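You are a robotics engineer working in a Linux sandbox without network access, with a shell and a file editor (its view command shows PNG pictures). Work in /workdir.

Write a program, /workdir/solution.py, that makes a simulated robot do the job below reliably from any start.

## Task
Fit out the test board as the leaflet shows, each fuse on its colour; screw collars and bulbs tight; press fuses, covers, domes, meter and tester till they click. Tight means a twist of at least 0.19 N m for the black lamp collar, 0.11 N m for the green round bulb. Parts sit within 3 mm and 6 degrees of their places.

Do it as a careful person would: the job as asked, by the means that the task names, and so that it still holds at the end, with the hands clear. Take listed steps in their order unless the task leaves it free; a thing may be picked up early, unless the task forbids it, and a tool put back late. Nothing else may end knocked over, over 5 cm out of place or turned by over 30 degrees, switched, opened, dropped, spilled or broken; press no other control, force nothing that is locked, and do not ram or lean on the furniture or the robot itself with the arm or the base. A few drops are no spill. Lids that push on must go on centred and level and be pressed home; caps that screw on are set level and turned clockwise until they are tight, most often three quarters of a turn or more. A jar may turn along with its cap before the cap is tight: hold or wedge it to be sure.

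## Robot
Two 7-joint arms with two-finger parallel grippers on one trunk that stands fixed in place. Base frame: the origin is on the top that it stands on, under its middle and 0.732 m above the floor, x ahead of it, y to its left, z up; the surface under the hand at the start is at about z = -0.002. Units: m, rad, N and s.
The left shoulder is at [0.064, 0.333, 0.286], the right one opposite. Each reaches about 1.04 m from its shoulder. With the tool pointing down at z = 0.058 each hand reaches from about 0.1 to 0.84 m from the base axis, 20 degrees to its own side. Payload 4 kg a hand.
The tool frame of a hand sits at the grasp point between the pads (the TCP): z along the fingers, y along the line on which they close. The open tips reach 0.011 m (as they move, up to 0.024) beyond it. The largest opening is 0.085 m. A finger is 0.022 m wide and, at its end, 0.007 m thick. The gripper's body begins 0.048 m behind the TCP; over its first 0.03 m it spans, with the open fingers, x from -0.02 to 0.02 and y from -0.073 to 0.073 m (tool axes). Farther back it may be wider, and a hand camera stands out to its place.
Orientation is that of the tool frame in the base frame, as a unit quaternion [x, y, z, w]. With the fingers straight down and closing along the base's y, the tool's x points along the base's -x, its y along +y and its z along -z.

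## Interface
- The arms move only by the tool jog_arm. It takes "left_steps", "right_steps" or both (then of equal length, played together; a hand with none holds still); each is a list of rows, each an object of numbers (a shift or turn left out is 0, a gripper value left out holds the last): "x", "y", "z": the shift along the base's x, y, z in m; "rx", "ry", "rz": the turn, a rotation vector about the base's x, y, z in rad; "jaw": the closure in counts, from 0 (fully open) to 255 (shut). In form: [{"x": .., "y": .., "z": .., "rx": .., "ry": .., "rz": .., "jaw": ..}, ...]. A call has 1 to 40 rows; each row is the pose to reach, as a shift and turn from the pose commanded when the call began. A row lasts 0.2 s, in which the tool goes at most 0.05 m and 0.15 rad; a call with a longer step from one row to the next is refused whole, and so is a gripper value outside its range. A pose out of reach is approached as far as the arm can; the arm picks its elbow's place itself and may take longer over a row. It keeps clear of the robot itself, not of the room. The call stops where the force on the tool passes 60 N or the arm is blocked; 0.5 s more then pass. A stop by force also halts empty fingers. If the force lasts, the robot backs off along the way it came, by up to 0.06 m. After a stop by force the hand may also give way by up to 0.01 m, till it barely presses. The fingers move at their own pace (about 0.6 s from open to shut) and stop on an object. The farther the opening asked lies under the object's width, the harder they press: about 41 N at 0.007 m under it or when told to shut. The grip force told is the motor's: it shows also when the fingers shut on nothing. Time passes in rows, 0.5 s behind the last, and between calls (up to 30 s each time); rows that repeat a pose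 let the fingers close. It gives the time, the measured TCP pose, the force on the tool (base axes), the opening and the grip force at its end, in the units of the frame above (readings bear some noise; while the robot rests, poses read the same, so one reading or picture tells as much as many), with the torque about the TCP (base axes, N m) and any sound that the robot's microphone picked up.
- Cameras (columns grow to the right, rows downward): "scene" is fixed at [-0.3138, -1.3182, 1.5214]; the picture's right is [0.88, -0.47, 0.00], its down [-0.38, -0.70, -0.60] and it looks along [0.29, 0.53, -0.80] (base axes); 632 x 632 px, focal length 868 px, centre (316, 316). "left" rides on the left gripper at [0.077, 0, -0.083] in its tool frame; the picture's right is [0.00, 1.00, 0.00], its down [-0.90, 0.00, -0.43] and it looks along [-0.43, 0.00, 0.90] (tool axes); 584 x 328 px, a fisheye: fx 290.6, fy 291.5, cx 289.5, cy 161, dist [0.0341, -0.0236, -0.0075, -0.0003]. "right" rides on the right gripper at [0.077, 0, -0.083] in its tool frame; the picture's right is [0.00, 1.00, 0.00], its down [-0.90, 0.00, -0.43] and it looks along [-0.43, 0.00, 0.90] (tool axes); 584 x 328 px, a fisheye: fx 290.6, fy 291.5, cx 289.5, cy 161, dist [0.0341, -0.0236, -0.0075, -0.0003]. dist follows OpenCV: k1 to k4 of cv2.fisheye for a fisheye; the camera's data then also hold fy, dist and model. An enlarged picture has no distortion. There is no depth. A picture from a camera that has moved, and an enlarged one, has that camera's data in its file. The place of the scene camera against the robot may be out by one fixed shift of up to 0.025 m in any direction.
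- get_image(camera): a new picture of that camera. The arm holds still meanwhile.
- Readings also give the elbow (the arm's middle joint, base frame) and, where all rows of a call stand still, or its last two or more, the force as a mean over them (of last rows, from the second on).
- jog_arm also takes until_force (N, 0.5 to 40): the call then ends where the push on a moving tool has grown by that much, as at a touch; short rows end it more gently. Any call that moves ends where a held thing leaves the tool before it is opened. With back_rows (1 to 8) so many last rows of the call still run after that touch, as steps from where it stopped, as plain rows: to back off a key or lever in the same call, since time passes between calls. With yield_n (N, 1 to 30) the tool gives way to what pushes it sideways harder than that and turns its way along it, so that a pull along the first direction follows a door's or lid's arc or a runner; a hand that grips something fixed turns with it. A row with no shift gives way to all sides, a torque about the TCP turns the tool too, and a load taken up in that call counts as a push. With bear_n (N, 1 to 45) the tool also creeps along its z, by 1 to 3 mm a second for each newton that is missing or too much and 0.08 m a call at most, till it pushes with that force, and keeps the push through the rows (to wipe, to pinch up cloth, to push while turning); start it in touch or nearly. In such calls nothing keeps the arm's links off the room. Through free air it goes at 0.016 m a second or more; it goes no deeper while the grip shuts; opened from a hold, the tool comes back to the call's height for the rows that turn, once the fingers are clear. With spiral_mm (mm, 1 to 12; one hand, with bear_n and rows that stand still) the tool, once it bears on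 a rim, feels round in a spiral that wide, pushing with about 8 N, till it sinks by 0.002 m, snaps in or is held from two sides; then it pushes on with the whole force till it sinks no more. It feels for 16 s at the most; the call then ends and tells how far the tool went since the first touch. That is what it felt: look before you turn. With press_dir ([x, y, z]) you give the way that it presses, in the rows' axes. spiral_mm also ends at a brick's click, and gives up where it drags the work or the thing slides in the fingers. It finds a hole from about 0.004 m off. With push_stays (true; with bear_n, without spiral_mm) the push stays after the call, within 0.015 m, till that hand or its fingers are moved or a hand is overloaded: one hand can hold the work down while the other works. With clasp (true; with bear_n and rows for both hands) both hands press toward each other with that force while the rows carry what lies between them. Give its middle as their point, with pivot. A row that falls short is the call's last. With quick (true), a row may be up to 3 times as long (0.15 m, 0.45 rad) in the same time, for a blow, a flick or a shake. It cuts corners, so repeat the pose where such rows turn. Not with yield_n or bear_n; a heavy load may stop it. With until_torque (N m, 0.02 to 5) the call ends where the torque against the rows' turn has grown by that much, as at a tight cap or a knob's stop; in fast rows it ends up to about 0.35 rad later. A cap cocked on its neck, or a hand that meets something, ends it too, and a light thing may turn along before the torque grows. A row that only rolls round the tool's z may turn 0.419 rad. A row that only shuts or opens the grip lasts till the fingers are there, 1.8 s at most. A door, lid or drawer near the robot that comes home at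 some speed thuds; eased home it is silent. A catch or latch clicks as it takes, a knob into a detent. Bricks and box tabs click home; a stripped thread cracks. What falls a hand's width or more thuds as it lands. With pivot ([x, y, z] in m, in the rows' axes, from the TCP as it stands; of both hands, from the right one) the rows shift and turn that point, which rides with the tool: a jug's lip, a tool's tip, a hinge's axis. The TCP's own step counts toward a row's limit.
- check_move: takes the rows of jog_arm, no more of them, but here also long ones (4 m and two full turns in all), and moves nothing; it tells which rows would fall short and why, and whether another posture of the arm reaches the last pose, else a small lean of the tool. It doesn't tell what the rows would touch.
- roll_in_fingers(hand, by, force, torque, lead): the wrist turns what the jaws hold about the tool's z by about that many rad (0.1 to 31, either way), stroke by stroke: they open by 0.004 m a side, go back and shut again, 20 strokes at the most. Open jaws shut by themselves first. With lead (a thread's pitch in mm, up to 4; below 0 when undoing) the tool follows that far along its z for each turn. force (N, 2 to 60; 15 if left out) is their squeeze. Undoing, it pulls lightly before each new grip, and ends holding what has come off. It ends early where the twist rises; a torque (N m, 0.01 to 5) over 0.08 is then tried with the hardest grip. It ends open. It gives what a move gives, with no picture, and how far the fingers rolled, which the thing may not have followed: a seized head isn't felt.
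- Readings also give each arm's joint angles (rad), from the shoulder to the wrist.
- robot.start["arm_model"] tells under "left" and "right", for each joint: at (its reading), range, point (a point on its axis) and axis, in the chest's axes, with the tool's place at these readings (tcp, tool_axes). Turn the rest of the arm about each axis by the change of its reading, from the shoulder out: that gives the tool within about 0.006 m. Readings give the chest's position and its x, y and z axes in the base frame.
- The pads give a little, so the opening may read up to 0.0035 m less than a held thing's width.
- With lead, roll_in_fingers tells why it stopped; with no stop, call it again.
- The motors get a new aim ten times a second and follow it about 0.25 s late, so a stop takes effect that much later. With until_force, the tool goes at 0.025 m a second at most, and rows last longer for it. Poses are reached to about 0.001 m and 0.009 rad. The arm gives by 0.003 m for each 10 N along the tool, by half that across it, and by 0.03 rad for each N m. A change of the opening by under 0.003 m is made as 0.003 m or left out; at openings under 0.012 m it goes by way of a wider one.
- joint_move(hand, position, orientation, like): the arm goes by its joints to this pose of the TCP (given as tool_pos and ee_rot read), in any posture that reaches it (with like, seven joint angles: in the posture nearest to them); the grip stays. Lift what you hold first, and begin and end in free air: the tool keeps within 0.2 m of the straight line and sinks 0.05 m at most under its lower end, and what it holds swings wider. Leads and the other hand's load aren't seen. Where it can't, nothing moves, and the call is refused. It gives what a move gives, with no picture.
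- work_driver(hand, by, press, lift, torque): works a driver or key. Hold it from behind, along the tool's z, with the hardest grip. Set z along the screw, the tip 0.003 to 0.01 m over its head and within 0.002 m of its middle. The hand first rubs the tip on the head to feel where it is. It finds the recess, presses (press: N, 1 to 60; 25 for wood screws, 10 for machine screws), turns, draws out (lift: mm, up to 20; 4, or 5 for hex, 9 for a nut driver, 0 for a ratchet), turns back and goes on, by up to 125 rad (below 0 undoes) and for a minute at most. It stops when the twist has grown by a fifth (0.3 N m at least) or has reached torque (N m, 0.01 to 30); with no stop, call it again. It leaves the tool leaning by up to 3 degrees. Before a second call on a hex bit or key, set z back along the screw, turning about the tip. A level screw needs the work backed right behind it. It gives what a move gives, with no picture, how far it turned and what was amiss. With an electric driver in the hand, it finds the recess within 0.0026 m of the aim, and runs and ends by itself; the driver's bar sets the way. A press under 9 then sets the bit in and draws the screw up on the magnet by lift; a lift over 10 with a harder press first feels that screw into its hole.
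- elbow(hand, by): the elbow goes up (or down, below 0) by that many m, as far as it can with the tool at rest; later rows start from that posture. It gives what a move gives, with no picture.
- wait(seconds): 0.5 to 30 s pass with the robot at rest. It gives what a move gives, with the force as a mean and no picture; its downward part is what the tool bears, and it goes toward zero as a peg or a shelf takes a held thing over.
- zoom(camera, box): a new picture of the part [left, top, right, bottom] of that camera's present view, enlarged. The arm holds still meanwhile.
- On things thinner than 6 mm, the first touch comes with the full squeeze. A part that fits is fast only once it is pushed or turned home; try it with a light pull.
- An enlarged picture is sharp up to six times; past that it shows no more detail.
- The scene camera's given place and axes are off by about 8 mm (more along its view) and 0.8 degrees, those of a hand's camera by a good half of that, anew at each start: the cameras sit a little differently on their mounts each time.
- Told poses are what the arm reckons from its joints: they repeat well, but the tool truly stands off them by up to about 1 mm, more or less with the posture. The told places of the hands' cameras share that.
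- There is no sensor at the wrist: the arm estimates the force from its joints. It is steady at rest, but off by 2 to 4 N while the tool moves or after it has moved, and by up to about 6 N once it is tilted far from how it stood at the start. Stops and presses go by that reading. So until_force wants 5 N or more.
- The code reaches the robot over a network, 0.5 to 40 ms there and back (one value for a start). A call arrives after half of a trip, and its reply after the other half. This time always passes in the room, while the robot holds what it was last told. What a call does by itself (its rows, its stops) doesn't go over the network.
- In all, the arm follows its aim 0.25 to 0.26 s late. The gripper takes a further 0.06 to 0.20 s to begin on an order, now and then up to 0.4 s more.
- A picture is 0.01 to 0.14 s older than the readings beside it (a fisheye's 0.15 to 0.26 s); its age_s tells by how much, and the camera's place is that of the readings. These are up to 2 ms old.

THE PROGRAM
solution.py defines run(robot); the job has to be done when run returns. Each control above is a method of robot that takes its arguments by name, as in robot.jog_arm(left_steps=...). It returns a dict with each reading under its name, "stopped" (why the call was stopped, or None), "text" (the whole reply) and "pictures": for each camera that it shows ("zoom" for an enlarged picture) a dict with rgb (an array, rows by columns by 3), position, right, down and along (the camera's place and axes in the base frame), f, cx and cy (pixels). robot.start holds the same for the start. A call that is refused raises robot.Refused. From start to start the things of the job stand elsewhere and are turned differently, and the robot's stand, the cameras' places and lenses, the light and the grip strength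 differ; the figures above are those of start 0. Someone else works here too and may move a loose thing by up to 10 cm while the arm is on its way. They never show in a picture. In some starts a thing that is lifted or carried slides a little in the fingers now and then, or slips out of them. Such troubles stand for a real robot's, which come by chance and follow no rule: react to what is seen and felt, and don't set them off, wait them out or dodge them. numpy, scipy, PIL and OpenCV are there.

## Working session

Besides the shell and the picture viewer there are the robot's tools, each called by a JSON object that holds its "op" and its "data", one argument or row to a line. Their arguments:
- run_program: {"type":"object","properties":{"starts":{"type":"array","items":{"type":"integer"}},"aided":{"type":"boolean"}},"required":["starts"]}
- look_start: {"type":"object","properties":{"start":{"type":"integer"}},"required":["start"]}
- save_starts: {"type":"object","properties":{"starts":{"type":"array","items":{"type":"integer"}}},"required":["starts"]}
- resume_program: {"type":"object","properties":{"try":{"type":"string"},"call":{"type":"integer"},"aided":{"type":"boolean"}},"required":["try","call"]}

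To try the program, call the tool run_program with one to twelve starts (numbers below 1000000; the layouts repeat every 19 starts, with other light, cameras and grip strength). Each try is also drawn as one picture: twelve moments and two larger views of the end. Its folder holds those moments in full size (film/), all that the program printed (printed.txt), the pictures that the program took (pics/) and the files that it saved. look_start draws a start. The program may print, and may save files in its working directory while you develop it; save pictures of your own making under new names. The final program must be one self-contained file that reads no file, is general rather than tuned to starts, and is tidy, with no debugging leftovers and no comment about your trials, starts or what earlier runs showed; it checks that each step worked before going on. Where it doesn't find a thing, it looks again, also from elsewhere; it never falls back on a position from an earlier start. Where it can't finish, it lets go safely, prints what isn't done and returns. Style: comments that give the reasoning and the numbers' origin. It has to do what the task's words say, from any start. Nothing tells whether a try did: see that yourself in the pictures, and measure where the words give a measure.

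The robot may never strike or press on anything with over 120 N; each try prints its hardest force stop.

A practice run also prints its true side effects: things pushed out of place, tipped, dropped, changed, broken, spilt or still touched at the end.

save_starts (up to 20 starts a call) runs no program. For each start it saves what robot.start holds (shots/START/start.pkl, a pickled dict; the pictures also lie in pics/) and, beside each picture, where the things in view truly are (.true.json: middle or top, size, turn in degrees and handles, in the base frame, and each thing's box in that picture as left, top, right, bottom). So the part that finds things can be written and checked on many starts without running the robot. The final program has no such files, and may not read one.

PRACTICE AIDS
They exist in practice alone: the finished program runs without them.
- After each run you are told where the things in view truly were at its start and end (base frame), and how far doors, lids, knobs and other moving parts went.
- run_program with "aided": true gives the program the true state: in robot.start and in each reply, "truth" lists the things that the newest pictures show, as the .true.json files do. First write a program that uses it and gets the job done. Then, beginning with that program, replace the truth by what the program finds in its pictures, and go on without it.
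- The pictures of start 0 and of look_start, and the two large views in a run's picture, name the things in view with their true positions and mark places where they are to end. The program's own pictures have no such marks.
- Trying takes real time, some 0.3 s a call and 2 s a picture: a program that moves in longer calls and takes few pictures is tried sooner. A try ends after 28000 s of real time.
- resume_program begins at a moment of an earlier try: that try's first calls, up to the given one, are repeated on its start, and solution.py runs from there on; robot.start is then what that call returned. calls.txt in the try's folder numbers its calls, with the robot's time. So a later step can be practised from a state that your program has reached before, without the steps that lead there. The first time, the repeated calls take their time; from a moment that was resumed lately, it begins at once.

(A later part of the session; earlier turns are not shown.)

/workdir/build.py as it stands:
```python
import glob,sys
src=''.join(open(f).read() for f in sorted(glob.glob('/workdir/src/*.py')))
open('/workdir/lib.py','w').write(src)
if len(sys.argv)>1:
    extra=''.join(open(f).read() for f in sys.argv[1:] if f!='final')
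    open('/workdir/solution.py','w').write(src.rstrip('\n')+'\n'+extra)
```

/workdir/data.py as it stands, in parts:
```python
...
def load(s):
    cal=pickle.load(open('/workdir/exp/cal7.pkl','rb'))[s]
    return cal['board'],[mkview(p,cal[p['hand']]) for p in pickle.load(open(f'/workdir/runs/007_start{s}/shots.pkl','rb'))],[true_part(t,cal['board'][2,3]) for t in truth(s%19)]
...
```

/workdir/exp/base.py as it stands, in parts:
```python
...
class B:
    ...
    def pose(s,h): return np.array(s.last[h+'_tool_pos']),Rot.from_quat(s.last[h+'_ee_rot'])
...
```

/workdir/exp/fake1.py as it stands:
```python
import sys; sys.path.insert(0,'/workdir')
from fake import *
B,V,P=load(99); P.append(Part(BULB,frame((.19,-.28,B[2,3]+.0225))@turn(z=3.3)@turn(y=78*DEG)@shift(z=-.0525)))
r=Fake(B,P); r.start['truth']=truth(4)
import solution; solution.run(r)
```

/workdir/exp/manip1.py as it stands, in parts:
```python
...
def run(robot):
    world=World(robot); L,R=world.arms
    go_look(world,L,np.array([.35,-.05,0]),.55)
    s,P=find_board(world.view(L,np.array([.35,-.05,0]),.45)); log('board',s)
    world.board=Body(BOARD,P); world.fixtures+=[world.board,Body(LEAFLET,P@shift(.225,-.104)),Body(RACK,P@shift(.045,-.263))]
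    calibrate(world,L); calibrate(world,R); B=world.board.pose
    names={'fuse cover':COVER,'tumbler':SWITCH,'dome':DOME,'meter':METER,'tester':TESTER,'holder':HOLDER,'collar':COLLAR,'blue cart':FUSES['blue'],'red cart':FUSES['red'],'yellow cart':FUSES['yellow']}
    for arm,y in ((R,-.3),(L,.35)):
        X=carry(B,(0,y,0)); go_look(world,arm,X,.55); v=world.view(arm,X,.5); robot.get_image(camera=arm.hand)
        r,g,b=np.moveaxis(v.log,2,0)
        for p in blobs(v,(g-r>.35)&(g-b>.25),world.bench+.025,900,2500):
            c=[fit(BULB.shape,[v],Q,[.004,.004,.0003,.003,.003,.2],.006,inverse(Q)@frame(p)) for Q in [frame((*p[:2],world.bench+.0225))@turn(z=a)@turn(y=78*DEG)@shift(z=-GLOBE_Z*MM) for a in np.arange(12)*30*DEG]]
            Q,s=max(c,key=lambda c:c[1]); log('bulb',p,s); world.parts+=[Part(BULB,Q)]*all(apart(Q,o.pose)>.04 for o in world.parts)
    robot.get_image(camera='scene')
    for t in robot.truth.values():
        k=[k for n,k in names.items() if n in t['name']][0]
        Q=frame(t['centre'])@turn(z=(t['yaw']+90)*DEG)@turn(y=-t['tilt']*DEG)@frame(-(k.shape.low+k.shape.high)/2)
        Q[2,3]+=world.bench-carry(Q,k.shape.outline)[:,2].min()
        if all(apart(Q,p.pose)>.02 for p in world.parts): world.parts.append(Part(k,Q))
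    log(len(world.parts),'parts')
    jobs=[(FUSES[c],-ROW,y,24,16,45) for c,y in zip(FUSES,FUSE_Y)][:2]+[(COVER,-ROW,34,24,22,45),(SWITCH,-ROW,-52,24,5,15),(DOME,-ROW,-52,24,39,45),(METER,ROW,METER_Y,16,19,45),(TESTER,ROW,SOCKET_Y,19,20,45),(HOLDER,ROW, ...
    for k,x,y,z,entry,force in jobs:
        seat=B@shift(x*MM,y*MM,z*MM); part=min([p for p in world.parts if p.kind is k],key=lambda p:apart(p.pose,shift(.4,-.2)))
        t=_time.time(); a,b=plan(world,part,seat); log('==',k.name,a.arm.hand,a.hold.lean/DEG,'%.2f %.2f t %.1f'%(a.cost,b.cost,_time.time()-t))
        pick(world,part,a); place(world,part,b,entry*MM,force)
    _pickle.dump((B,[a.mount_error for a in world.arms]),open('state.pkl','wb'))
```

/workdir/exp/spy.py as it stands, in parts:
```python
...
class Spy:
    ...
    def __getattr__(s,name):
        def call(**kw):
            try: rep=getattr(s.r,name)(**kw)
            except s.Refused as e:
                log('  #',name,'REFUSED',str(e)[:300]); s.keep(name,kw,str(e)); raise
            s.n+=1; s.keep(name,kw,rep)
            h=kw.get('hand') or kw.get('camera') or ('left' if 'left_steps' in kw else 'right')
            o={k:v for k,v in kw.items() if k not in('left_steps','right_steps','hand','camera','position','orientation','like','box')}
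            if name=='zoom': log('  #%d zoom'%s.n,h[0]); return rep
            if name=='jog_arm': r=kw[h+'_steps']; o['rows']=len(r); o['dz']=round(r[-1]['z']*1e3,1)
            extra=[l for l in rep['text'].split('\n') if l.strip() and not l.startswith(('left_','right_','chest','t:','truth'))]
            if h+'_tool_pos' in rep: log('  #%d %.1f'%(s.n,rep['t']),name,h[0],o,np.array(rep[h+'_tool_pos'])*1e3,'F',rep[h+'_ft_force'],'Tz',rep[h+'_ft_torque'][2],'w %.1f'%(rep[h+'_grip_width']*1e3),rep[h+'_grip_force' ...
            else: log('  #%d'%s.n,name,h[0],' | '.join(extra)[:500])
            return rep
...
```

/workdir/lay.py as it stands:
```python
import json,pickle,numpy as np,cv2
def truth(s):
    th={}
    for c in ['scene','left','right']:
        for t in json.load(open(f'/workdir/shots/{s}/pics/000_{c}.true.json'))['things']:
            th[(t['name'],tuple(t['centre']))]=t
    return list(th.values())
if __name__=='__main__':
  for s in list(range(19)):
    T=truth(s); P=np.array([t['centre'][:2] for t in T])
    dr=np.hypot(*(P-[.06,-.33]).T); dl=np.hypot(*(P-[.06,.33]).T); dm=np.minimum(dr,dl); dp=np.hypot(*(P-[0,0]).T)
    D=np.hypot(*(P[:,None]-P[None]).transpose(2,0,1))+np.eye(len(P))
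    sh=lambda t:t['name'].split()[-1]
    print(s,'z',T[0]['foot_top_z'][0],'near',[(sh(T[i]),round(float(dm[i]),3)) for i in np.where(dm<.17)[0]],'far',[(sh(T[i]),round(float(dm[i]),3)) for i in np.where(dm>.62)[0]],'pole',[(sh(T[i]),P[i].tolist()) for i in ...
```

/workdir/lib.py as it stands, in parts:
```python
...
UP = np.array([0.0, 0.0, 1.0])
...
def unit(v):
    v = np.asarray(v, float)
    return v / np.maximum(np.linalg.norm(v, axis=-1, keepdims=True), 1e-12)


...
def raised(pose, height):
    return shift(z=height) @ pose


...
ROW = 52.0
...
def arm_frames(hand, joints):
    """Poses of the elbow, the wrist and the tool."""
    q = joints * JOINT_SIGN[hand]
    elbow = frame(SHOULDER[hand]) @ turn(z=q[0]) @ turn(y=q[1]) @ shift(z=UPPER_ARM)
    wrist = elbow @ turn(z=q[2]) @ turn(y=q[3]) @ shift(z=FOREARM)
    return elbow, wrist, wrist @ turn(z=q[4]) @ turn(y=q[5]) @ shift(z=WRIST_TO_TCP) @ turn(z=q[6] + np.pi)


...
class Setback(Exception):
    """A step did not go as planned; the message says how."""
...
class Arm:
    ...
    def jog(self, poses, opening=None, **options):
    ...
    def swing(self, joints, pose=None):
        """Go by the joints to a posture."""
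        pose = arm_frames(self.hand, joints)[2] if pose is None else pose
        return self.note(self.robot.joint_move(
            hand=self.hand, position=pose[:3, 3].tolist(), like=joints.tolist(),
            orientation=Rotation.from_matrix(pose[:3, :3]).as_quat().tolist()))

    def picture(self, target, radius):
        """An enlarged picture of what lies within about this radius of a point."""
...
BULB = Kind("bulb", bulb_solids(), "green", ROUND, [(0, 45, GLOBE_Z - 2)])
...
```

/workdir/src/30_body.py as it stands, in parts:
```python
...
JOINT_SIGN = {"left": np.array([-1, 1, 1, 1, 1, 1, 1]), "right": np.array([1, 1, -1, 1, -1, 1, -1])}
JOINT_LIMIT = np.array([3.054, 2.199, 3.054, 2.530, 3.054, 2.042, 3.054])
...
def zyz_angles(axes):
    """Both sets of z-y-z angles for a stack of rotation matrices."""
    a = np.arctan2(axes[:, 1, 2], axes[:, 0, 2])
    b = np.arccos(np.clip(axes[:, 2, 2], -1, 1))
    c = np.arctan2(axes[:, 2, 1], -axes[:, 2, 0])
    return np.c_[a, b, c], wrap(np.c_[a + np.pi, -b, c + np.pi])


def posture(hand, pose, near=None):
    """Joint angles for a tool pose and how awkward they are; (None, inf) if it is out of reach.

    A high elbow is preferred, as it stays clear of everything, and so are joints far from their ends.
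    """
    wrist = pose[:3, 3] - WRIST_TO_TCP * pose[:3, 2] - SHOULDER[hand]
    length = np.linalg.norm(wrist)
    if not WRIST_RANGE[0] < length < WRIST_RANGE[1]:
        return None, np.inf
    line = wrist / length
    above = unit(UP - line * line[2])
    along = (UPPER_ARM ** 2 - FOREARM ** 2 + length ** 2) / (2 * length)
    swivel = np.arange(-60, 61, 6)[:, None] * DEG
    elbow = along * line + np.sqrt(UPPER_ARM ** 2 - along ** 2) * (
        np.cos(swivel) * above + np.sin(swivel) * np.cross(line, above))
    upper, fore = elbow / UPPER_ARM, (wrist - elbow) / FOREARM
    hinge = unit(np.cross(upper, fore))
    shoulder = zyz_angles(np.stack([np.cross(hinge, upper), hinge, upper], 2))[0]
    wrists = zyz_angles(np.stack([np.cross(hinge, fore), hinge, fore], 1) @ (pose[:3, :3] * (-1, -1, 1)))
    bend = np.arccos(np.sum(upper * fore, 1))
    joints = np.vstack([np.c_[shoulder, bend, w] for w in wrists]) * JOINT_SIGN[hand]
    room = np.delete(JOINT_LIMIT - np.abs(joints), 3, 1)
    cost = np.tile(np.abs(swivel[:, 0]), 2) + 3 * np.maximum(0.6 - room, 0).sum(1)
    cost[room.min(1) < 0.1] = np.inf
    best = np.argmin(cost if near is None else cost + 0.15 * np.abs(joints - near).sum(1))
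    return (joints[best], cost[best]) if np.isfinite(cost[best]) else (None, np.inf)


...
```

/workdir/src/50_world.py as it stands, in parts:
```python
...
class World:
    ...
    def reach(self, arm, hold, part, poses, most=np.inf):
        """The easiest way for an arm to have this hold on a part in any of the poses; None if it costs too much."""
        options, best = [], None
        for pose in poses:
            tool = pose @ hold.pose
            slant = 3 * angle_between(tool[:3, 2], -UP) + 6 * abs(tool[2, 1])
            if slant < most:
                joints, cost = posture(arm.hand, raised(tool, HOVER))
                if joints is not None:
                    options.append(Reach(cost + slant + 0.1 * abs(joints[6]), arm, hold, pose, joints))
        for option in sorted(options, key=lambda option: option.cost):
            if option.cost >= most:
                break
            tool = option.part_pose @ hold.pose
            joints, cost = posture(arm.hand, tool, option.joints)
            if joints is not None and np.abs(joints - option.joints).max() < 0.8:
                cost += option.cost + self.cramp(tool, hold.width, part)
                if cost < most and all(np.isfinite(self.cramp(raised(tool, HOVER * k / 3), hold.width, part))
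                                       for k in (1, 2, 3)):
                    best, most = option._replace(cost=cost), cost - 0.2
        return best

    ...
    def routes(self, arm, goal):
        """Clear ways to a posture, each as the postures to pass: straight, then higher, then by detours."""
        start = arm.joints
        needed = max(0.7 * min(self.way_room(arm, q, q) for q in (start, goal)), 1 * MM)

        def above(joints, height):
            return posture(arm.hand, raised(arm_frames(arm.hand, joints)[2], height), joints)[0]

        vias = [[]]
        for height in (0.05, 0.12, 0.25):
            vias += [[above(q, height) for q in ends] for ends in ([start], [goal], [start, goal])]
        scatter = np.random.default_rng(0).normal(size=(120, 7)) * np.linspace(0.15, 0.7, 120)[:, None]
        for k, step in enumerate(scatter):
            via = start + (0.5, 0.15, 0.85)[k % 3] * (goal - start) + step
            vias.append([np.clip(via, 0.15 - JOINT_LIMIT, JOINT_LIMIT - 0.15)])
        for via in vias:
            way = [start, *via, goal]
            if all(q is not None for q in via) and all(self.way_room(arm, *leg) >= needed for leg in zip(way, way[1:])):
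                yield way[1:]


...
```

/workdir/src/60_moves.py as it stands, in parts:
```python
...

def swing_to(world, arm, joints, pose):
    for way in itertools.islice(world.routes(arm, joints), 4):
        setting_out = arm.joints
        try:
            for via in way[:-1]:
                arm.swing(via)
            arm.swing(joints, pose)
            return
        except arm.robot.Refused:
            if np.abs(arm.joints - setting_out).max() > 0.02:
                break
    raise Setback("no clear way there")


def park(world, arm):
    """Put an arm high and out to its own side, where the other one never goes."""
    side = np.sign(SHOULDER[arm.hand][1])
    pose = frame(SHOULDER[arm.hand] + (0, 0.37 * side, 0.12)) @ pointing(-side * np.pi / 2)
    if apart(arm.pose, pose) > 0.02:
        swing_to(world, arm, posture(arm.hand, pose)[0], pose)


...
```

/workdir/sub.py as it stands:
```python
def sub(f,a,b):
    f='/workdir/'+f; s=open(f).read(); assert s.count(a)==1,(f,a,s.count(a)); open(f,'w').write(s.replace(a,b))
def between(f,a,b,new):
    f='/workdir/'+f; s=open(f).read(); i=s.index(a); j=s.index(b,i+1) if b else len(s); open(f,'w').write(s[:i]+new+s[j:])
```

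```bash
cd /workdir && cat > replay.py <<'E'
from data import *
def calls(run):
    f=open(f'/workdir/runs/{run}/calls.pkl','rb'); out=[]
    try:
        while 1: out.append(pickle.load(f))
    except EOFError: return out
def unpack(rep):
    return dict(rep,pictures={c:dict(p,rgb=cv2.imdecode(p['rgb'],1)) for c,p in rep['pictures'].items()})
class End(BaseException): pass
class Replay:
    class Refused(Exception): pass
    def __init__(s,run): s.C=calls(run); s.start=unpack(s.C[0][2]); s.i=0; s.n=0
    def __getattr__(s,name):
        def call(**kw):
            s.i+=1
            if s.i>=len(s.C) or s.C[s.i][0]!=name: raise End(s.n,name)
            rep=s.C[s.i][2]
            if isinstance(rep,str): raise s.Refused(rep)
            s.n+=1; return unpack(rep)
        return call
E
python3 - <<'E'
from replay import *
C=calls('010_start4'); q=None
for n,kw,r in C:
    if n=='joint_move':
        h=kw['hand']; a=np.array(last[h+'_joint angles']); b=np.array(kw['like']); P=np.array([arm_frames(h,x)[2][:3,3] for x in np.linspace(a,b,30)])
        u=unit(P[-1]-P[0]); t=np.clip((P-P[0])@u,0,np.linalg.norm(P[-1]-P[0]))
        print(h,a,b,np.array(kw['position']),'dev %.3f sink %.3f'%(np.linalg.norm(P-P[0]-t[:,None]*u,axis=1).max(),min(P[0,2],P[-1,2])-P[:,2].min()),r if isinstance(r,str) else '')
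    if isinstance(r,dict) and 'left_joint angles' in r: last=r
print(last['text'][-700:])
E
```

```text
right [-0.43  0.58 -1.13  1.48  0.53  1.41  2.43] [-1.57  0.13 -0.    1.4  -0.    1.61 -0.  ] [ 0.06 -0.7   0.41] dev 0.161 sink 0.000 
left [ 0.03  0.28 -0.53  1.54  0.14  1.35  2.58] [-0.73  0.06 -1.73  1.53  0.1   1.18 -0.09] [ 0.33 -0.02  0.44] dev 0.022 sink 0.000 
left [-0.98 -0.07 -1.76  1.51 -0.13  1.18  0.15] [ 1.05  0.18  0.    1.45 -0.    1.07  0.  ] [ 0.32 -0.12  0.4 ] dev 0.025 sink 0.000 
left [ 1.    0.18 -0.07  1.45  0.01  1.07 -0.01] [ 0.91  0.61 -0.    1.18 -0.    1.35 -1.6 ] [ 0.39 -0.1   0.25] dev 0.008 sink 0.000 
left [ 0.92  0.61  0.01  1.18 -0.01  1.35 -1.59] [ 1.2   0.61 -0.    1.18  0.    1.35  1.6 ] [ 0.26 -0.18  0.25] dev 0.006 sink 0.000 
left [ 1.17  0.61 -0.05  1.18  0.03  1.35  1.59] [-1.57  0.13  0.    1.4  -0.    1.61 -0.  ] [0.06 0.7  0.41] dev 0.385 sink 0.000 
right [-1.5   0.13  0.09  1.4  -0.01  1.62  0.02] [-2.43  0.39  1.7   2.22  0.48  1.46 -2.16] [ 0.11 -0.16  0.34] dev 0.297 sink 0.027 
right [-2.35  0.38  1.81  2.25  0.52  1.44 -2.14] [ 0.83  0.1  -0.    1.93  0.    1.11  1.51] [ 0.28 -0.09  0.26] dev 0.418 sink 0.027 it found no way there; nothing moved
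right [-2.35  0.38  1.81  2.25  0.52  1.44 -2.14] [-2.39  0.57  2.05  2.13  0.46  1.44 -1.77] [ 0.13 -0.16  0.39] dev 0.001 sink 0.000 
right [-2.33  0.57  2.15  2.15  0.5   1.43 -1.73] [ 0.83  0.1  -0.    1.93  0.    1.11  1.51] [ 0.28 -0.09  0.26] dev 0.454 sink 0.030 it found no way there; nothing moved
0.6997, 0.4058]
left_ee_rot: [0.708, 0.706, -0.001, -0.001]
left_ft_force: [-0.2, -0.5, 1.2]
left_ft_torque: [0.06, -0.13, -0.06]
left_grip_width: 0.0852
left_grip_force: 0.2
left_joint angles: [-1.522, 0.131, 0.059, 1.4, -0.005, 1.611, 0.014]
left_elbow: [0.057, 0.386, 0.7032]
right_tool_pos: [0.1266, -0.1639, 0.3917]
right_ee_rot: [0.885, 0.031, 0.465, -0.016]
right_ft_force: [-1.5, 0.6, -1.0]
right_ft_torque: [-0.07, -0.05, -0.16]
right_grip_width: 0.0852
right_grip_force: 0.0
right_joint angles: [-2.327, 0.567, 2.154, 2.15, 0.504, 1.426, -1.733]
right_elbow: [-0.109, -0.4869, 0.6381]
chest position: [0.0001, -0.0001, 0.2857]
chest axes: [[1.0, 0.0, 0.0], [0.0, 1.0, 0.0], [0.0, 0.0, 1.0]]
```

```bash
cd /workdir && python3 - <<'E'
from sub import *
between('src/30_body.py','    shoulder = zyz_angles(','    cost[room.min(1)','''    shoulders = zyz_angles(np.stack([np.cross(hinge, upper), hinge, upper], 2))
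    wrists = zyz_angles(np.stack([np.cross(hinge, fore), hinge, fore], 1) @ (pose[:3, :3] * (-1, -1, 1)))
    bend = np.arccos(np.sum(upper * fore, 1))
    joints = np.vstack([np.c_[s, bend, w] for s in shoulders for w in wrists]) * JOINT_SIGN[hand]
    room = np.delete(JOINT_LIMIT - np.abs(joints), 3, 1)
    cost = np.tile(np.abs(swivel[:, 0]), 4) + 3 * np.maximum(0.6 - room, 0).sum(1) + 0.2 * np.abs(joints[:, 2])
''')
sub('src/50_world.py','np.abs(joints - option.joints).max() < 0.8','np.abs(joints - option.joints)[4:].max() < 0.8')
between('src/60_moves.py','def swing_to','def park','''def stages(hand, start, end):
    """Postures that cut a swing into legs which joint_move takes as they are, by half its limits."""
    path = np.array([arm_frames(hand, joints)[2][:3, 3] for joints in np.linspace(start, end, 9)])
    bulge = np.linalg.norm(path - np.linspace(path[0], path[-1], 9), axis=1).max()
    if bulge < 0.1 and path[:, 2].min() > path[[0, -1], 2].min() - 0.025:
        return [end]
    return stages(hand, start, (start + end) / 2) + stages(hand, (start + end) / 2, end)


def swing_to(world, arm, joints, pose):
    for refusals in range(4):
        way = next(itertools.islice(world.routes(arm, joints), refusals, None), None)
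        if way is None:
            break
        try:
            for via in sum((stages(arm.hand, *leg) for leg in zip(way, way[1:])), [])[:-1]:
                arm.swing(via)
            return arm.swing(joints, pose)
        except arm.robot.Refused:
            continue
    raise Setback("no clear way there")


''')
sub('src/50_world.py','yield way[1:]','yield way')
sub('exp/manip1.py',",(BULB,ROW,-52,28,26,8)]","]")
E
python3 build.py exp/manip1.py exp/spy.py; cd /tmp/w; python3 /workdir/exp/fake1.py; grep  '==\|cpu' /tmp/w/log.txt | cut -c1-150 | tail -12
```

```text
== blue fuse right 0.0 0.42 0.84 t 0.0
== yellow fuse right 0.0 0.59 0.87 t 0.0
== fuse cover right 0.0 0.11 0.06 t 0.0
== switch right 0.0 0.06 0.66 t 0.1
== switch dome right 0.0 0.01 0.45 t 0.1
== meter right -9.0 1.51 0.75 t 0.2
== tester left -27.0 1.60 1.85 t 0.3
== lamp holder right 0.0 0.05 0.15 t 0.1
== lamp collar right 0.0 0.24 0.17 t 0.1
cpu 9.793238726
```

{"op": "run_program", "data": {
  "starts": [4],
  "aided": true
}}

```text
start 4: the program ran to its end; ended at 420 s after 190 calls; force stops 4, the hardest at 93 N; side effects: none; picture: runs/011_start4/film.png
truly, at the start (base frame, m): porcelain tumbler switch middle [0.544, 0.317, 0.014], turned -158.0 degrees; porcelain lamp holder middle [0.542, -0.497, 0.009], turned 91.0 degrees; porcelain tumbler switch middle [0.471, 0.079, 0.014], turned -83.0 degrees; porcelain lamp holder middle [0.44, -0.49, 0.009], turned -54.0 degrees; red cartridge fuse middle [0.39, 0.36, 0.005], turned 146.0 degrees; yellow cartridge fuse middle [0.465, 0.148, 0.005], turned 107.0 degrees; blue cartridge fuse middle [0.208, 0.212, 0.005], turned -14.0 degrees; porcelain fuse cover middle [0.235, 0.107, 0.01], turned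 -136.0 degrees; porcelain fuse cover middle [0.307, 0.198, 0.01], turned 73.0 degrees; porcelain fuse cover middle [0.015, 0.153, 0.01], turned 132.0 degrees; brown switch dome middle [0.455, 0.236, 0.007], turned -97.0 degrees; brown switch dome middle [0.43, -0.633, 0.007], turned -149.0 degrees; square volt meter middle [0.537, -0.286, 0.01], turned 147.0 degrees; orange socket tester middle [0.16, -0.405, 0.016], turned -61.0 degrees; black lamp collar middle [0.485, -0.182, 0.009], turned -39.0 degrees; black lamp collar middle [0.528, -0.644, 0.009], turned -61.0 degrees
truly, at the end (base frame, m): porcelain tumbler switch middle [0.544, 0.317, 0.014], turned -158.0 degrees; porcelain lamp holder middle [0.542, -0.497, 0.009], turned 91.0 degrees; porcelain tumbler switch middle [0.299, -0.208, 0.038], turned -75.0 degrees; porcelain lamp holder middle [0.4, -0.183, 0.033], turned -1.0 degrees; red cartridge fuse middle [0.39, 0.36, 0.005], turned 146.0 degrees; yellow cartridge fuse middle [0.265, -0.069, 0.031], turned 104.0 degrees; blue cartridge fuse middle [0.279, -0.125, 0.031], turned -76.0 degrees; porcelain fuse cover middle [0.278, -0.124, 0.034], turned 104.0 degrees; porcelain fuse cover middle [0.307, 0.198, 0.01], turned 73.0 degrees; porcelain fuse cover middle [0.015, 0.153, 0.01], turned 132.0 degrees; brown switch dome middle [0.455, 0.236, 0.007], turned -97.0 degrees; brown switch dome middle [0.299, -0.208, 0.032], turned -28.0 degrees; square volt meter middle [0.355, -0.002, 0.028], turned -76.0 degrees; orange socket tester middle [0.375, -0.084, 0.037], turned -76.0 degrees; black lamp collar middle [0.4, -0.183, 0.033], turned -157.0 degrees; black lamp collar middle [0.528, -0.644, 0.009], turned -61.0 degrees
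```

```bash
cd /workdir && sed -n '/== blue/,/== yellow/p' runs/011_start4/log.txt | cut -c1-330;  sed -n '/== yellow/,$p' runs/011_start4/log.txt | grep -v "zoom\|joint_move\|^err\|{'rows'" | sed "s/'press_dir': \[0, 0, -1\], //; s/jog_arm//" | cut -c1-420
```

```text
== blue fuse right 0.0 0.42 0.84 t 0.0
  #31 84.5 jog_arm r {'rows': 2, 'dz': 0.0} [  59.7 -699.9  405.8] F [0.9, -1.5, -0.2] Tz 0.0 w 31.6 0.0 right joints allow a turn about the tool's z of: [3.142, -3.142]
  #32 87.9 joint_move l {} [310.9 461.2 441.6] F [-0.2, -0.9, 1.1] Tz 0.01 w 85.2 0.1 
  #33 91.3 joint_move l {} [ 59.8 700.2 405.8] F [-2.1, -1.9, 0.6] Tz -0.05 w 85.2 0.1 
  #34 94.0 joint_move r {} [ 347.3 -658.3  340.7] F [-1.9, -0.4, -0.6] Tz -0.04 w 31.6 0.1 
  #35 96.5 joint_move r {} [ 546.8 -396.4  265.6] F [0.1, -1.4, -0.8] Tz -0.07 w 31.6 0.1 
  #36 99.0 joint_move r {} [505.  -35.3 181.8] F [-0.6, -1.0, -1.2] Tz 0.08 w 31.6 0.1 
  #37 101.4 joint_move r {} [207.6 212.3  92.5] F [0.5, 0.1, -0.4] Tz -0.02 w 31.6 0.0 
  #38 zoom r
pickfit 0.91 [-0.83 -0.1   0.36 -0.88  0.23  0.15]
  #39 102.8 jog_arm r {'rows': 4, 'dz': -39.6} [207.2 211.3  52.9] F [0.6, -1.0, -0.3] Tz 0.06 w 31.6 0.1 right joints allow a turn about the tool's z of: [3.665, -3.665]
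  #40 104.3 jog_arm r {'rows': 5, 'dz': -29.9} [207.4 211.8  23. ] F [-0.3, -1.5, 0.8] Tz 0.0 w 31.6 0.1 right joints allow a turn about the tool's z of: [3.665, -3.665]
err [-0.06  0.25 -0.05  6.84 -1.36 -0.4 ]
  #41 105.8 jog_arm r {'rows': 2, 'dz': 0.0} [207.3 211.8  23.1] F [-0.4, -1.0, 0.9] Tz -0.03 w 20.4 41.4 right joints allow a turn about the tool's z of: [3.665, -3.665]
  #42 107.3 jog_arm r {'rows': 5, 'dz': 70.0} [207.6 212.3  93.6] F [-0.6, -0.3, -0.8] Tz -0.13 w 20.4 41.7 right joints allow a turn about the tool's z of: [3.665, -3.665]
  #43 110.3 joint_move r {} [ 276.6 -125.1  116.9] F [-1.4, -0.2, -0.8] Tz -0.1 w 20.4 41.6 
  #44 zoom r
board 0.93 [ 0.35 -1.38  0.52] inhand 0.86 [ 0.21  0.46 -0.76 -8.7   8.07  4.43]
  #45 112.1 jog_arm r {'rows': 5, 'dz': -50.5} [ 277.7 -126.1   65.9] F [-1.5, -0.9, -0.6] Tz 0.24 w 20.4 41.3 right joints allow a turn about the tool's z of: [3.84, -4.887]
  #46 zoom r
board 0.94 [ 0.12 -0.14  0.22] inhand 0.88 [ 0.33  0.36 -0.87 -6.84  6.9   5.08]
  #47 113.8 jog_arm r {'until_force': 8, 'rows': 8, 'dz': -20.9} [ 277.6 -125.2   55.5] F [-0.8, -0.5, -1.5] Tz 0.18 w 20.4 41.6 right joints allow a turn about the tool's z of: [3.84, -4.887] | stopped in row 5 (right hand): the force on the tool changed by as much as was asked; the commanded pose now lies on the row's line, as
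   off [ 0.59 -0.27  9.5 ]
  #48 116.2 jog_arm r {'bear_n': 45, 'press_dir': [0, 0, -1], 'rows': 10, 'dz': 0.0} [ 278.8 -124.5   44.5] F [-3.4, -5.9, 41.1] Tz 0.18 w 20.4 41.7 right joints allow a turn about the tool's z of: [3.84, -4.887] | heard: snap
   off [ 1.79  0.43 -1.5 ]
  #49 117.8 jog_arm r {'rows': 2, 'dz': 0.0} [ 278.8 -124.6   44.5] F [-0.7, -0.9, 0.5] Tz 0.2 w 30.8 0.1 right joints allow a turn about the tool's z of: [3.84, -4.887]
   off [ 1.79  0.33 -1.5 ]
  #50 119.3 jog_arm r {'rows': 5, 'dz': 70.0} [ 276.9 -125.2   99.6] F [-0.4, -1.6, -0.2] Tz -0.02 w 31.2 0.0 right joints allow a turn about the tool's z of: [4.014, -4.887]
  #51 zoom r
after 0.91 [-0.73  0.49  2.09 -1.62 -1.51  0.41]
== yellow fuse right 0.0 0.59 0.87 t 0.0
== yellow fuse right 0.0 0.59 0.87 t 0.0
pickfit 0.91 [-1.07 -0.25  0.32 -0.08  0.23  1.28]
board 0.92 [ 0.18 -0.16  0.8 ] inhand 0.87 [ 0.32  0.45 -0.81 -8.54  4.85  0.18]
board 0.93 [ 0.25 -0.41  0.49] inhand 0.89 [ 0.06  0.34 -0.89 -6.54  6.32 -0.43]
  #63 136.9  r {'until_force': 8, 'rows': 8, 'dz': -21.2} [263.7 -68.5  55.1] F [0.0, 0.2, -1.8] Tz 0.03 w 20.4 41.4 right joints allow a turn about the tool's z of: [3.665, -4.887] | stopped in row 5 (right hand): the force on the tool changed by as much as was asked; the commanded pose now lies on the row's line, as far along as the tool got
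   off [ 0.19 -0.04  9.11]
  #64 139.4  r {'bear_n': 45, 'rows': 10, 'dz': 0.0} [264.8 -68.2  43.4] F [-2.1, -7.4, 40.8] Tz 0.01 w 20.4 41.7 right joints allow a turn about the tool's z of: [3.665, -5.061] | heard: snap
   off [ 1.29  0.26 -2.59]
   off [ 1.39  0.16 -2.49]
after 0.91 [-0.64  0.19  2.21 -0.58  1.05  1.97]
== fuse cover right 0.0 0.11 0.06 t 0.0
pickfit 0.98 [-0.43  0.51  0.39  0.02 -0.07  8.06]
board 0.93 [ 0.16 -0.33 -0.  ] inhand 0.88 [-0.16  0.62  0.31  1.08  7.42  0.04]
board 0.92 [ 0.13 -0.69  0.38] inhand 0.94 [-0.08  0.85  0.07  1.37  0.68 -3.05]
  #79 165.8  r {'until_force': 8, 'rows': 9, 'dz': -26.7} [ 277.6 -124.4   52.5] F [-0.9, -1.5, 0.8] Tz 0.07 w 36.0 41.2 right joints allow a turn about the tool's z of: [3.84, -4.887]
   off [ 0.13  0.55 -0.27]
  #80 168.3  r {'bear_n': 45, 'rows': 10, 'dz': 0.0} [ 277.9 -124.1   51. ] F [-5.3, -7.2, 43.2] Tz 0.14 w 36.0 41.5 right joints allow a turn about the tool's z of: [3.84, -4.887]
   off [ 0.43  0.85 -1.77]
   off [ 0.53  1.05 -1.87]
after 0.90 [-0.36 -0.45 -0.53  4.49  2.5  -0.22]
== switch right 0.0 0.15 0.65 t 0.2
pickfit 0.90 [-0.82  0.68  0.73 -0.05 -0.05  0.  ]
board 0.88 [0.91 0.02 0.51] inhand 0.79 [ 0.17  0.32 -0.93 -1.99  0.05 -0.07]
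board 0.79 [0.81 0.32 0.33] inhand 0.93 [ 0.36  0.17 -0.73 -1.67 -1.41 -0.09]
  #95 189.0  r {'until_force': 8, 'rows': 5, 'dz': -9.9} [ 298.5 -207.6   48.7] F [-0.4, -1.2, 0.3] Tz 0.23 w 41.6 41.3 right joints allow a turn about the tool's z of: [5.236, -3.665] | stopped in row 5 (right hand): the force on the tool changed by as much as was asked; the commanded pose now lies on the row's line, as far along as the tool got
   off [-0.04  0.85  0.83]
  #96 191.5  r {'bear_n': 15, 'rows': 10, 'dz': 0.0} [ 298.6 -207.5   48.7] F [-0.6, -1.8, 11.5] Tz 0.16 w 41.6 41.6 right joints allow a turn about the tool's z of: [5.236, -3.665]
   off [0.06 0.95 0.83]
   off [-0.04  0.85  0.73]
after 0.91 [-0.78  0.26  1.44 -0.62 -4.6  -0.09]
== switch dome right 0.0 0.01 0.45 t 0.1
pickfit 0.95 [0.3  1.05 0.41 0.28 0.99 0.  ]
board 0.88 [ 0.94 -0.07  0.44] inhand 0.82 [-0.34  0.14 -0.08 -0.26 -0.36  0.17]
board 0.84 [0.76 0.22 0.04] inhand 0.84 [ 0.    0.08 -0.01  0.71  0.77  0.2 ]
  #111 213.4  r {'until_force': 8, 'rows': 14, 'dz': -44.2} [ 298.7 -207.7   43.5] F [-0.4, -0.7, 0.6] Tz 0.07 w 56.4 41.6 right joints allow a turn about the tool's z of: [5.236, -3.665] | stopped in row 13 (right hand): the force on the tool changed by as much as was asked; the commanded pose now lies on the row's line, as far along as the tool got
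   off [ 0.   -0.24  1.89]
  #112 215.9  r {'bear_n': 45, 'rows': 10, 'dz': 0.0} [ 299.  -207.2   38.5] F [-4.3, -2.0, 45.6] Tz 0.07 w 56.0 41.4 right joints allow a turn about the tool's z of: [5.236, -3.665]
   off [ 0.3   0.26 -3.11]
   off [ 0.1   0.26 -3.01]
after 0.87 [ 0.08  0.26  1.55  0.72 -2.71 -1.49]
== meter right -9.0 1.56 0.75 t 0.2
pickfit 0.93 [-0.8   1.62 -0.57  2.09 -0.92 -7.94]
board 0.84 [0.4  0.22 1.97] inhand 1.00 [ 0.81  0.59 -0.83 -5.04 -8.99 -1.79]
board 0.83 [ 0.99 -0.25  0.88] inhand 1.00 [ 0.83  0.31 -0.31 -1.93  1.13 -2.4 ]
  #127 244.3  r {'until_force': 8, 'rows': 9, 'dz': -24.6} [355.2  -1.5  57.4] F [-0.9, -0.3, 0.1] Tz 0.18 w 50.0 41.9 right joints allow a turn about the tool's z of: [3.491, -4.538] | stopped in row 8 (right hand): the force on the tool changed by as much as was asked; the commanded pose now lies on the row's line, as far along as the tool got
   off [-0.75  0.14  2.23]
  #128 246.8  r {'bear_n': 45, 'rows': 10, 'dz': 0.0} [355.4  -0.9  52.8] F [-9.6, -7.8, 41.3] Tz 0.64 w 50.0 42.4 right joints allow a turn about the tool's z of: [3.491, -4.538] | heard: snap
   off [-0.55  0.74 -2.37]
   off [-0.15  0.44 -2.07]
after 0.87 [-0.4  -0.11  0.82  0.44  1.19 -1.1 ]
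== tester left -27.0 1.62 1.58 t 0.3
pickfit 0.00 [0. 0. 0. 0. 0. 0.]
board 0.78 [ 0.79  0.76 -1.31] inhand 0.97 [  0.97  -0.07   0.65   4.07 -16.45  -2.62]
board 0.77 [ 0.51  0.7  -0.6 ] inhand 0.90 [ 0.79 -0.    0.97  4.01 22.7  -4.01]
  #149 290.4  l {'until_force': 8, 'rows': 9, 'dz': -24.1} [381.6 -82.2  69.3] F [-0.3, -1.1, 2.2] Tz -0.17 w 46.0 41.6 left joints allow a turn about the tool's z of: [4.712, -2.618] | stops so far: 4, the hardest at 93 N | stopped in row 7 (left hand): the force on the tool changed by as much as was asked; the commanded pose now lies on the row's line, as far along as the tool got
   off [ 0.2  -0.3   6.28]
  #150 292.9  l {'bear_n': 45, 'rows': 10, 'dz': 0.0} [382.1 -82.3  62.1] F [-6.0, 8.4, 44.5] Tz -0.24 w 46.0 41.8 left joints allow a turn about the tool's z of: [4.712, -2.618] | heard: snap | stops so far: 4, the hardest at 93 N
   off [ 0.7  -0.4  -0.92]
   off [ 0.7  -0.2  -1.02]
after 0.86 [  1.21  -0.34   0.76   0.05 -11.45  -2.25]
== lamp holder right 0.0 0.00 0.15 t 0.1
pickfit 0.80 [-0.3   0.21  0.11  0.11  0.25  0.  ]
board 0.90 [0.66 0.2  1.14] inhand 0.82 [-0.41  0.84  0.36 -3.39 -0.15 -0.04]
board 0.81 [1.05 0.16 1.07] inhand 0.85 [-0.44  1.    0.17 -8.75  5.03 -0.06]
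  #167 320.2  r {'until_force': 8, 'rows': 5, 'dz': -9.9} [ 399.6 -183.    52.6] F [-2.6, 0.0, 0.9] Tz 0.11 w 34.4 41.9 right joints allow a turn about the tool's z of: [4.363, -4.189] | stops so far: 4, the hardest at 93 N
   off [-0.26 -0.29 -1.14]
  #168 322.7  r {'bear_n': 15, 'rows': 10, 'dz': 0.0} [ 399.5 -183.    52.3] F [-6.4, 0.3, 14.5] Tz 0.11 w 34.4 41.4 right joints allow a turn about the tool's z of: [4.363, -4.189] | stops so far: 4, the hardest at 93 N
   off [-0.36 -0.29 -1.44]
   off [-0.36 -0.59 -1.44]
after 0.82 [ 0.12  0.44 -1.45 -1.88 -5.24  0.72]
== lamp collar right 0.0 0.24 0.17 t 0.1
pickfit 0.90 [-0.07  0.69  0.2  -0.66  0.06 -0.  ]
board 0.86 [1.08 0.16 0.96] inhand 0.91 [ 0.05  0.36 -0.28 -5.97  3.25  0.31]
board 0.81 [0.89 0.18 1.4 ] inhand 0.88 [ -0.33   0.74  -0.32 -10.29   2.46   0.2 ]
  #183 352.2  r {'until_force': 8, 'rows': 11, 'dz': -34.7} [ 398.8 -183.4   62.1] F [-0.8, -1.3, 0.4] Tz 0.12 w 42.4 41.9 right joints allow a turn about the tool's z of: [4.363, -4.189] | stops so far: 4, the hardest at 93 N | stopped in row 10 (right hand): the force on the tool changed by as much as was asked; the commanded pose now lies on the row's line, as far along as the tool got
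   off [-0.64 -0.6   3.21]
  #184 354.7  r {'bear_n': 10, 'rows': 10, 'dz': 0.0} [ 398.8 -183.4   62.1] F [-2.7, -2.3, 9.6] Tz 0.12 w 42.4 41.4 right joints allow a turn about the tool's z of: [4.363, -4.189] | stops so far: 4, the hardest at 93 N
   off [-0.64 -0.6   3.21]
  #185 404.9 roll_in_fingers r {'by': 12, 'force': 20, 'torque': 0.25, 'lead': 3} [ 399.  -182.5   57.9] F [-1.1, -2.2, -0.7] Tz 0.1 w 63.6 0.0 stops so far: 4, the hardest at 93 N | fingers rolled: 12.008 | strokes: 5
   off [-0.44  0.3  -0.99]
  #187 417.3 roll_in_fingers r {'by': 3, 'force': 20, 'torque': 0.25, 'lead': 3} [ 398.9 -182.7   57.5] F [0.6, -1.2, -0.6] Tz 0.03 w 63.6 0.0 stops so far: 4, the hardest at 93 N | fingers rolled: 0.192 | strokes: 2 | stopped: the twist at the wrist rose to the torque asked for
   off [-0.54  0.1  -1.39]
   off [-0.54  0.1  -1.39]
after 0.83 [ 0.88 -1.13 -1.18  0.73  1.49  1.06]
cpu 9.12566216
```

```bash
cd /workdir && grep -n "heard" runs/011_start4/log.txt | cut -c1-60; sed -n '/== tester/,/#146/p' runs/011_start4/log.txt | sed "s/\(left\|right\) joints allow a turn about the tool's z of//" | cut -c1-420; python3 - <<'E'
from replay import *
C=[c for c in calls('011_start4') if not isinstance(c[2],str)]
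print(C[187][2]['text']); print([k for k in C[187][2] if not k.startswith(('left','right'))],C[187][2]['stopped'],C[48][2].get('heard'))
for i in range(132,146):
    if C[i][0]!='zoom': print(i,C[i][2]['left_joint angles'],C[i][2]['left_ee_rot'])
E
```

```text
70:  #48 116.2 jog_arm r {'bear_n': 45, 'press_dir': [0, 0, 
95:  #64 139.4 jog_arm r {'bear_n': 45, 'press_dir': [0, 0, 
195:  #128 246.8 jog_arm r {'bear_n': 45, 'press_dir': [0, 0
226:  #150 292.9 jog_arm l {'bear_n': 45, 'press_dir': [0, 0
== tester left -27.0 1.62 1.58 t 0.3
  #132 252.0 jog_arm l {'rows': 2, 'dz': 0.0} [ 60.1 700.  406. ] F [0.9, -3.7, 0.0] Tz -0.11 w 55.2 0.2 : [3.142, -3.142]
  #133 255.7 joint_move r {} [ 465.6 -484.5  257.5] F [0.0, -1.5, -0.6] Tz 0.02 w 60.0 0.1 
  #134 259.2 joint_move r {} [  59.4 -699.7  406.3] F [-1.0, -0.8, 0.2] Tz -0.07 w 60.0 0.1 
  #135 262.2 joint_move l {} [445.6 726.5 513.2] F [-0.2, -0.4, 2.2] Tz -0.03 w 55.2 0.0 
  #136 264.1 joint_move l {} [586.2 594.7 475.1] F [-6.2, -3.6, 4.6] Tz -0.08 w 56.4 1.1 stops so far: 1, the hardest at 62 N | stopped (left hand): the force on the tool passed its limit at 62 N (the readings are from after the stop); the commanded pose is now the measured one
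  #137 265.5 joint_move l {} [601.1 534.7 461.6] F [-4.1, -2.8, 2.3] Tz 0.09 w 53.6 0.1 stops so far: 2, the hardest at 93 N | stopped (left hand): the force on the tool passed its limit at 93 N (the readings are from after the stop); the commanded pose is now the measured one
  #138 266.9 joint_move l {} [612.9 491.9 457.6] F [-4.1, -2.3, 2.0] Tz -0.03 w 51.2 0.0 stops so far: 3, the hardest at 93 N | stopped (left hand): the force on the tool passed its limit at 60 N (the readings are from after the stop); the commanded pose is now the measured one
  #139 268.9 joint_move l {} [635.8 382.  450.8] F [-1.8, -5.1, 0.0] Tz 0.23 w 50.0 0.1 stops so far: 4, the hardest at 93 N | stopped (left hand): the force on the tool passed its limit at 70 N (the readings are from after the stop); the commanded pose is now the measured one
  #140 zoom l
pickfit 0.00 [0. 0. 0. 0. 0. 0.]
  #141 278.2 jog_arm l {'rows': 40, 'dz': -378.6} [ 162.2 -399.8   72.2] F [-0.1, -1.9, 0.8] Tz -0.09 w 50.0 0.1 : [3.491, -1.222] | stops so far: 4, the hardest at 93 N
  #142 279.9 jog_arm l {'rows': 6, 'dz': -30.0} [ 162.5 -403.5   42.6] F [1.0, -2.2, 1.1] Tz -0.07 w 50.0 0.2 : [3.491, -1.222] | stops so far: 4, the hardest at 93 N
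err [ 0.39 -0.1  -0.53  0.97 -1.14  2.28]
  #143 281.5 jog_arm l {'rows': 2, 'dz': 0.0} [ 162.5 -403.5   42.8] F [0.5, -1.9, 1.2] Tz -0.04 w 46.0 41.7 : [3.491, -1.222] | stops so far: 4, the hardest at 93 N
  #144 283.1 jog_arm l {'rows': 5, 'dz': 70.0} [ 162.3 -403.4  112.5] F [0.5, -2.0, -0.8] Tz -0.13 w 46.0 42.2 : [3.491, -1.222] | stops so far: 4, the hardest at 93 N
  #145 286.8 joint_move l {} [380.8 -82.6 132.3] F [0.0, -1.8, 0.7] Tz -0.23 w 46.0 41.8 stops so far: 4, the hardest at 93 N
  #146 zoom l
t: 417.3
left_tool_pos: [0.06, 0.6999, 0.4059]
left_ee_rot: [0.707, 0.708, 0.0, -0.001]
left_ft_force: [0.4, -1.5, 1.3]
left_mean force: [0.48, -1.57, 1.31]
left_ft_torque: [0.21, 0.1, 0.01]
left_grip_width: 0.0548
left_grip_force: 0.0
left_joint angles: [-1.504, 0.131, 0.084, 1.401, -0.012, 1.609, 0.014]
left_elbow: [0.058, 0.3851, 0.7031]
right_tool_pos: [0.3989, -0.1827, 0.0575]
right_ee_rot: [-0.335, 0.942, 0.006, 0.006]
right_ft_force: [0.6, -1.2, -0.6]
right_mean force: [0.76, -0.99, -0.51]
right_ft_torque: [0.01, 0.17, 0.03]
right_grip_width: 0.0636
right_grip_force: 0.0
right_joint angles: [0.923, 0.641, 0.742, 2.128, -0.763, 0.646, -2.101]
right_elbow: [0.2198, -0.131, 0.62]
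chest position: [0.0001, -0.0001, 0.2857]
chest axes: [[1.0, 0.0, 0.0], [0.0, 1.0, 0.0], [0.0, 0.0, 1.0]]
stops so far: 4, the hardest at 93 N
fingers rolled: 0.192
strokes: 2
stopped: the twist at the wrist rose to the torque asked for
['stopped', 'text', 't', 'chest position', 'chest axes', 'stops so far', 'fingers rolled', 'strokes', 'truth', 'pictures'] the twist at the wrist rose to the torque asked for snap
132 [-1.531, 0.133, 0.052, 1.398, -0.007, 1.611, 0.012] [0.707, 0.707, 0.0, 0.0]
133 [-1.531, 0.133, 0.052, 1.398, -0.007, 1.611, 0.012] [0.707, 0.707, 0.0, 0.0]
134 [-1.531, 0.133, 0.052, 1.398, -0.007, 1.611, 0.012] [0.707, 0.707, 0.0, 0.0]
135 [-0.99, 0.195, -0.187, 1.147, -0.035, 1.225, -0.298] [0.812, 0.508, 0.285, -0.038]
136 [-0.581, 0.326, -0.087, 1.049, -0.077, 1.274, -0.518] [0.843, 0.476, 0.243, 0.055]
137 [-0.518, 0.347, -0.113, 1.04, -0.113, 1.33, -0.579] [0.855, 0.468, 0.204, 0.092]
138 [-0.475, 0.332, -0.131, 1.087, -0.147, 1.29, -0.63] [0.853, 0.466, 0.2, 0.123]
139 [-0.243, 0.349, -0.063, 1.072, -0.187, 1.314, -0.857] [0.841, 0.491, 0.155, 0.164]
141 [1.244, 1.293, -0.351, 0.422, 0.04, 1.375, -1.847] [0.957, 0.248, -0.149, 0.03]
142 [1.234, 1.314, -0.353, 0.48, 0.035, 1.285, -1.827] [0.956, 0.246, -0.152, 0.039]
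143 [1.234, 1.312, -0.353, 0.48, 0.035, 1.285, -1.827] [0.956, 0.246, -0.152, 0.039]
144 [1.25, 1.258, -0.346, 0.374, 0.024, 1.438, -1.852] [0.956, 0.246, -0.152, 0.039]
145 [0.686, 0.86, -0.012, 1.215, -0.368, 1.374, -0.81] [0.966, 0.118, -0.23, 0.026]
```

View /workdir/runs/011_start4/film.png

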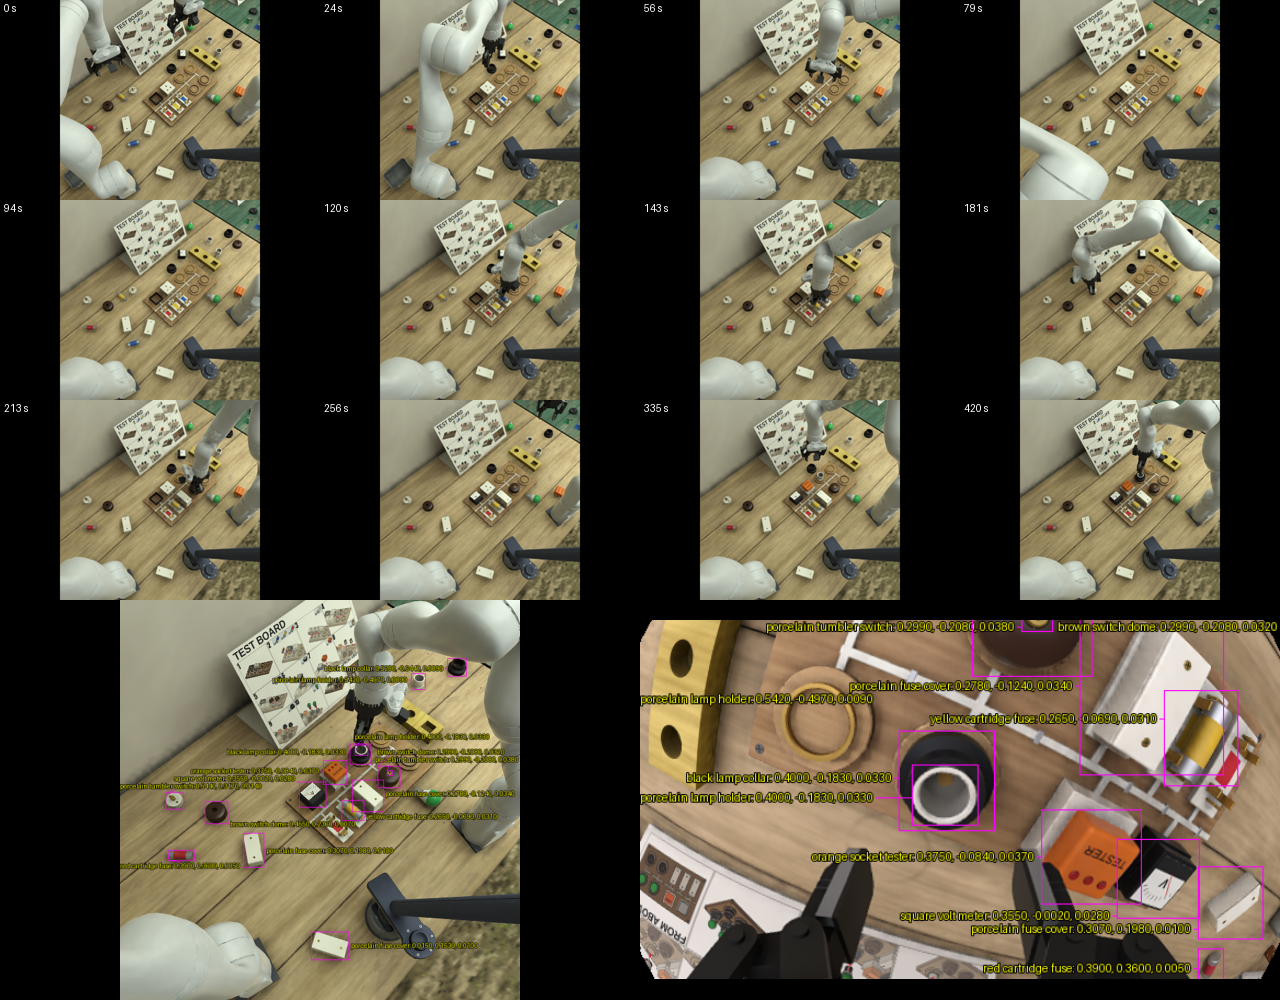

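```bash
cd /workdir && python3 - <<'E'
from sub import *
sub('exp/spy.py',"'t:','truth'))]","'t:','truth','left joints','right joints','stops so far'))]; extra=[l.split('; the commanded')[0].replace('the force on the tool changed by as much as was asked','touch') for l in extra]; o.pop('press_dir',0)")
E
cat > exp/probe1.py <<'E'
def run(robot):
    arm=Arm(robot,'right'); T=arm.pose
    arm.picture(T[:3,3]-.02*UP,.06)
    for k in range(5): arm.jog([raised(arm.pose,.0015)]*3)
    arm.picture(T[:3,3]-.02*UP,.06)
    for k in range(14):
        r=arm.jog([raised(arm.pose,-.002)]*3)
        if r['stopped'] or arm.force[2]>54: break
    arm.picture(T[:3,3]-.02*UP,.06)
E
python3 build.py exp/probe1.py exp/spy.py
```

```text
(no output)
```

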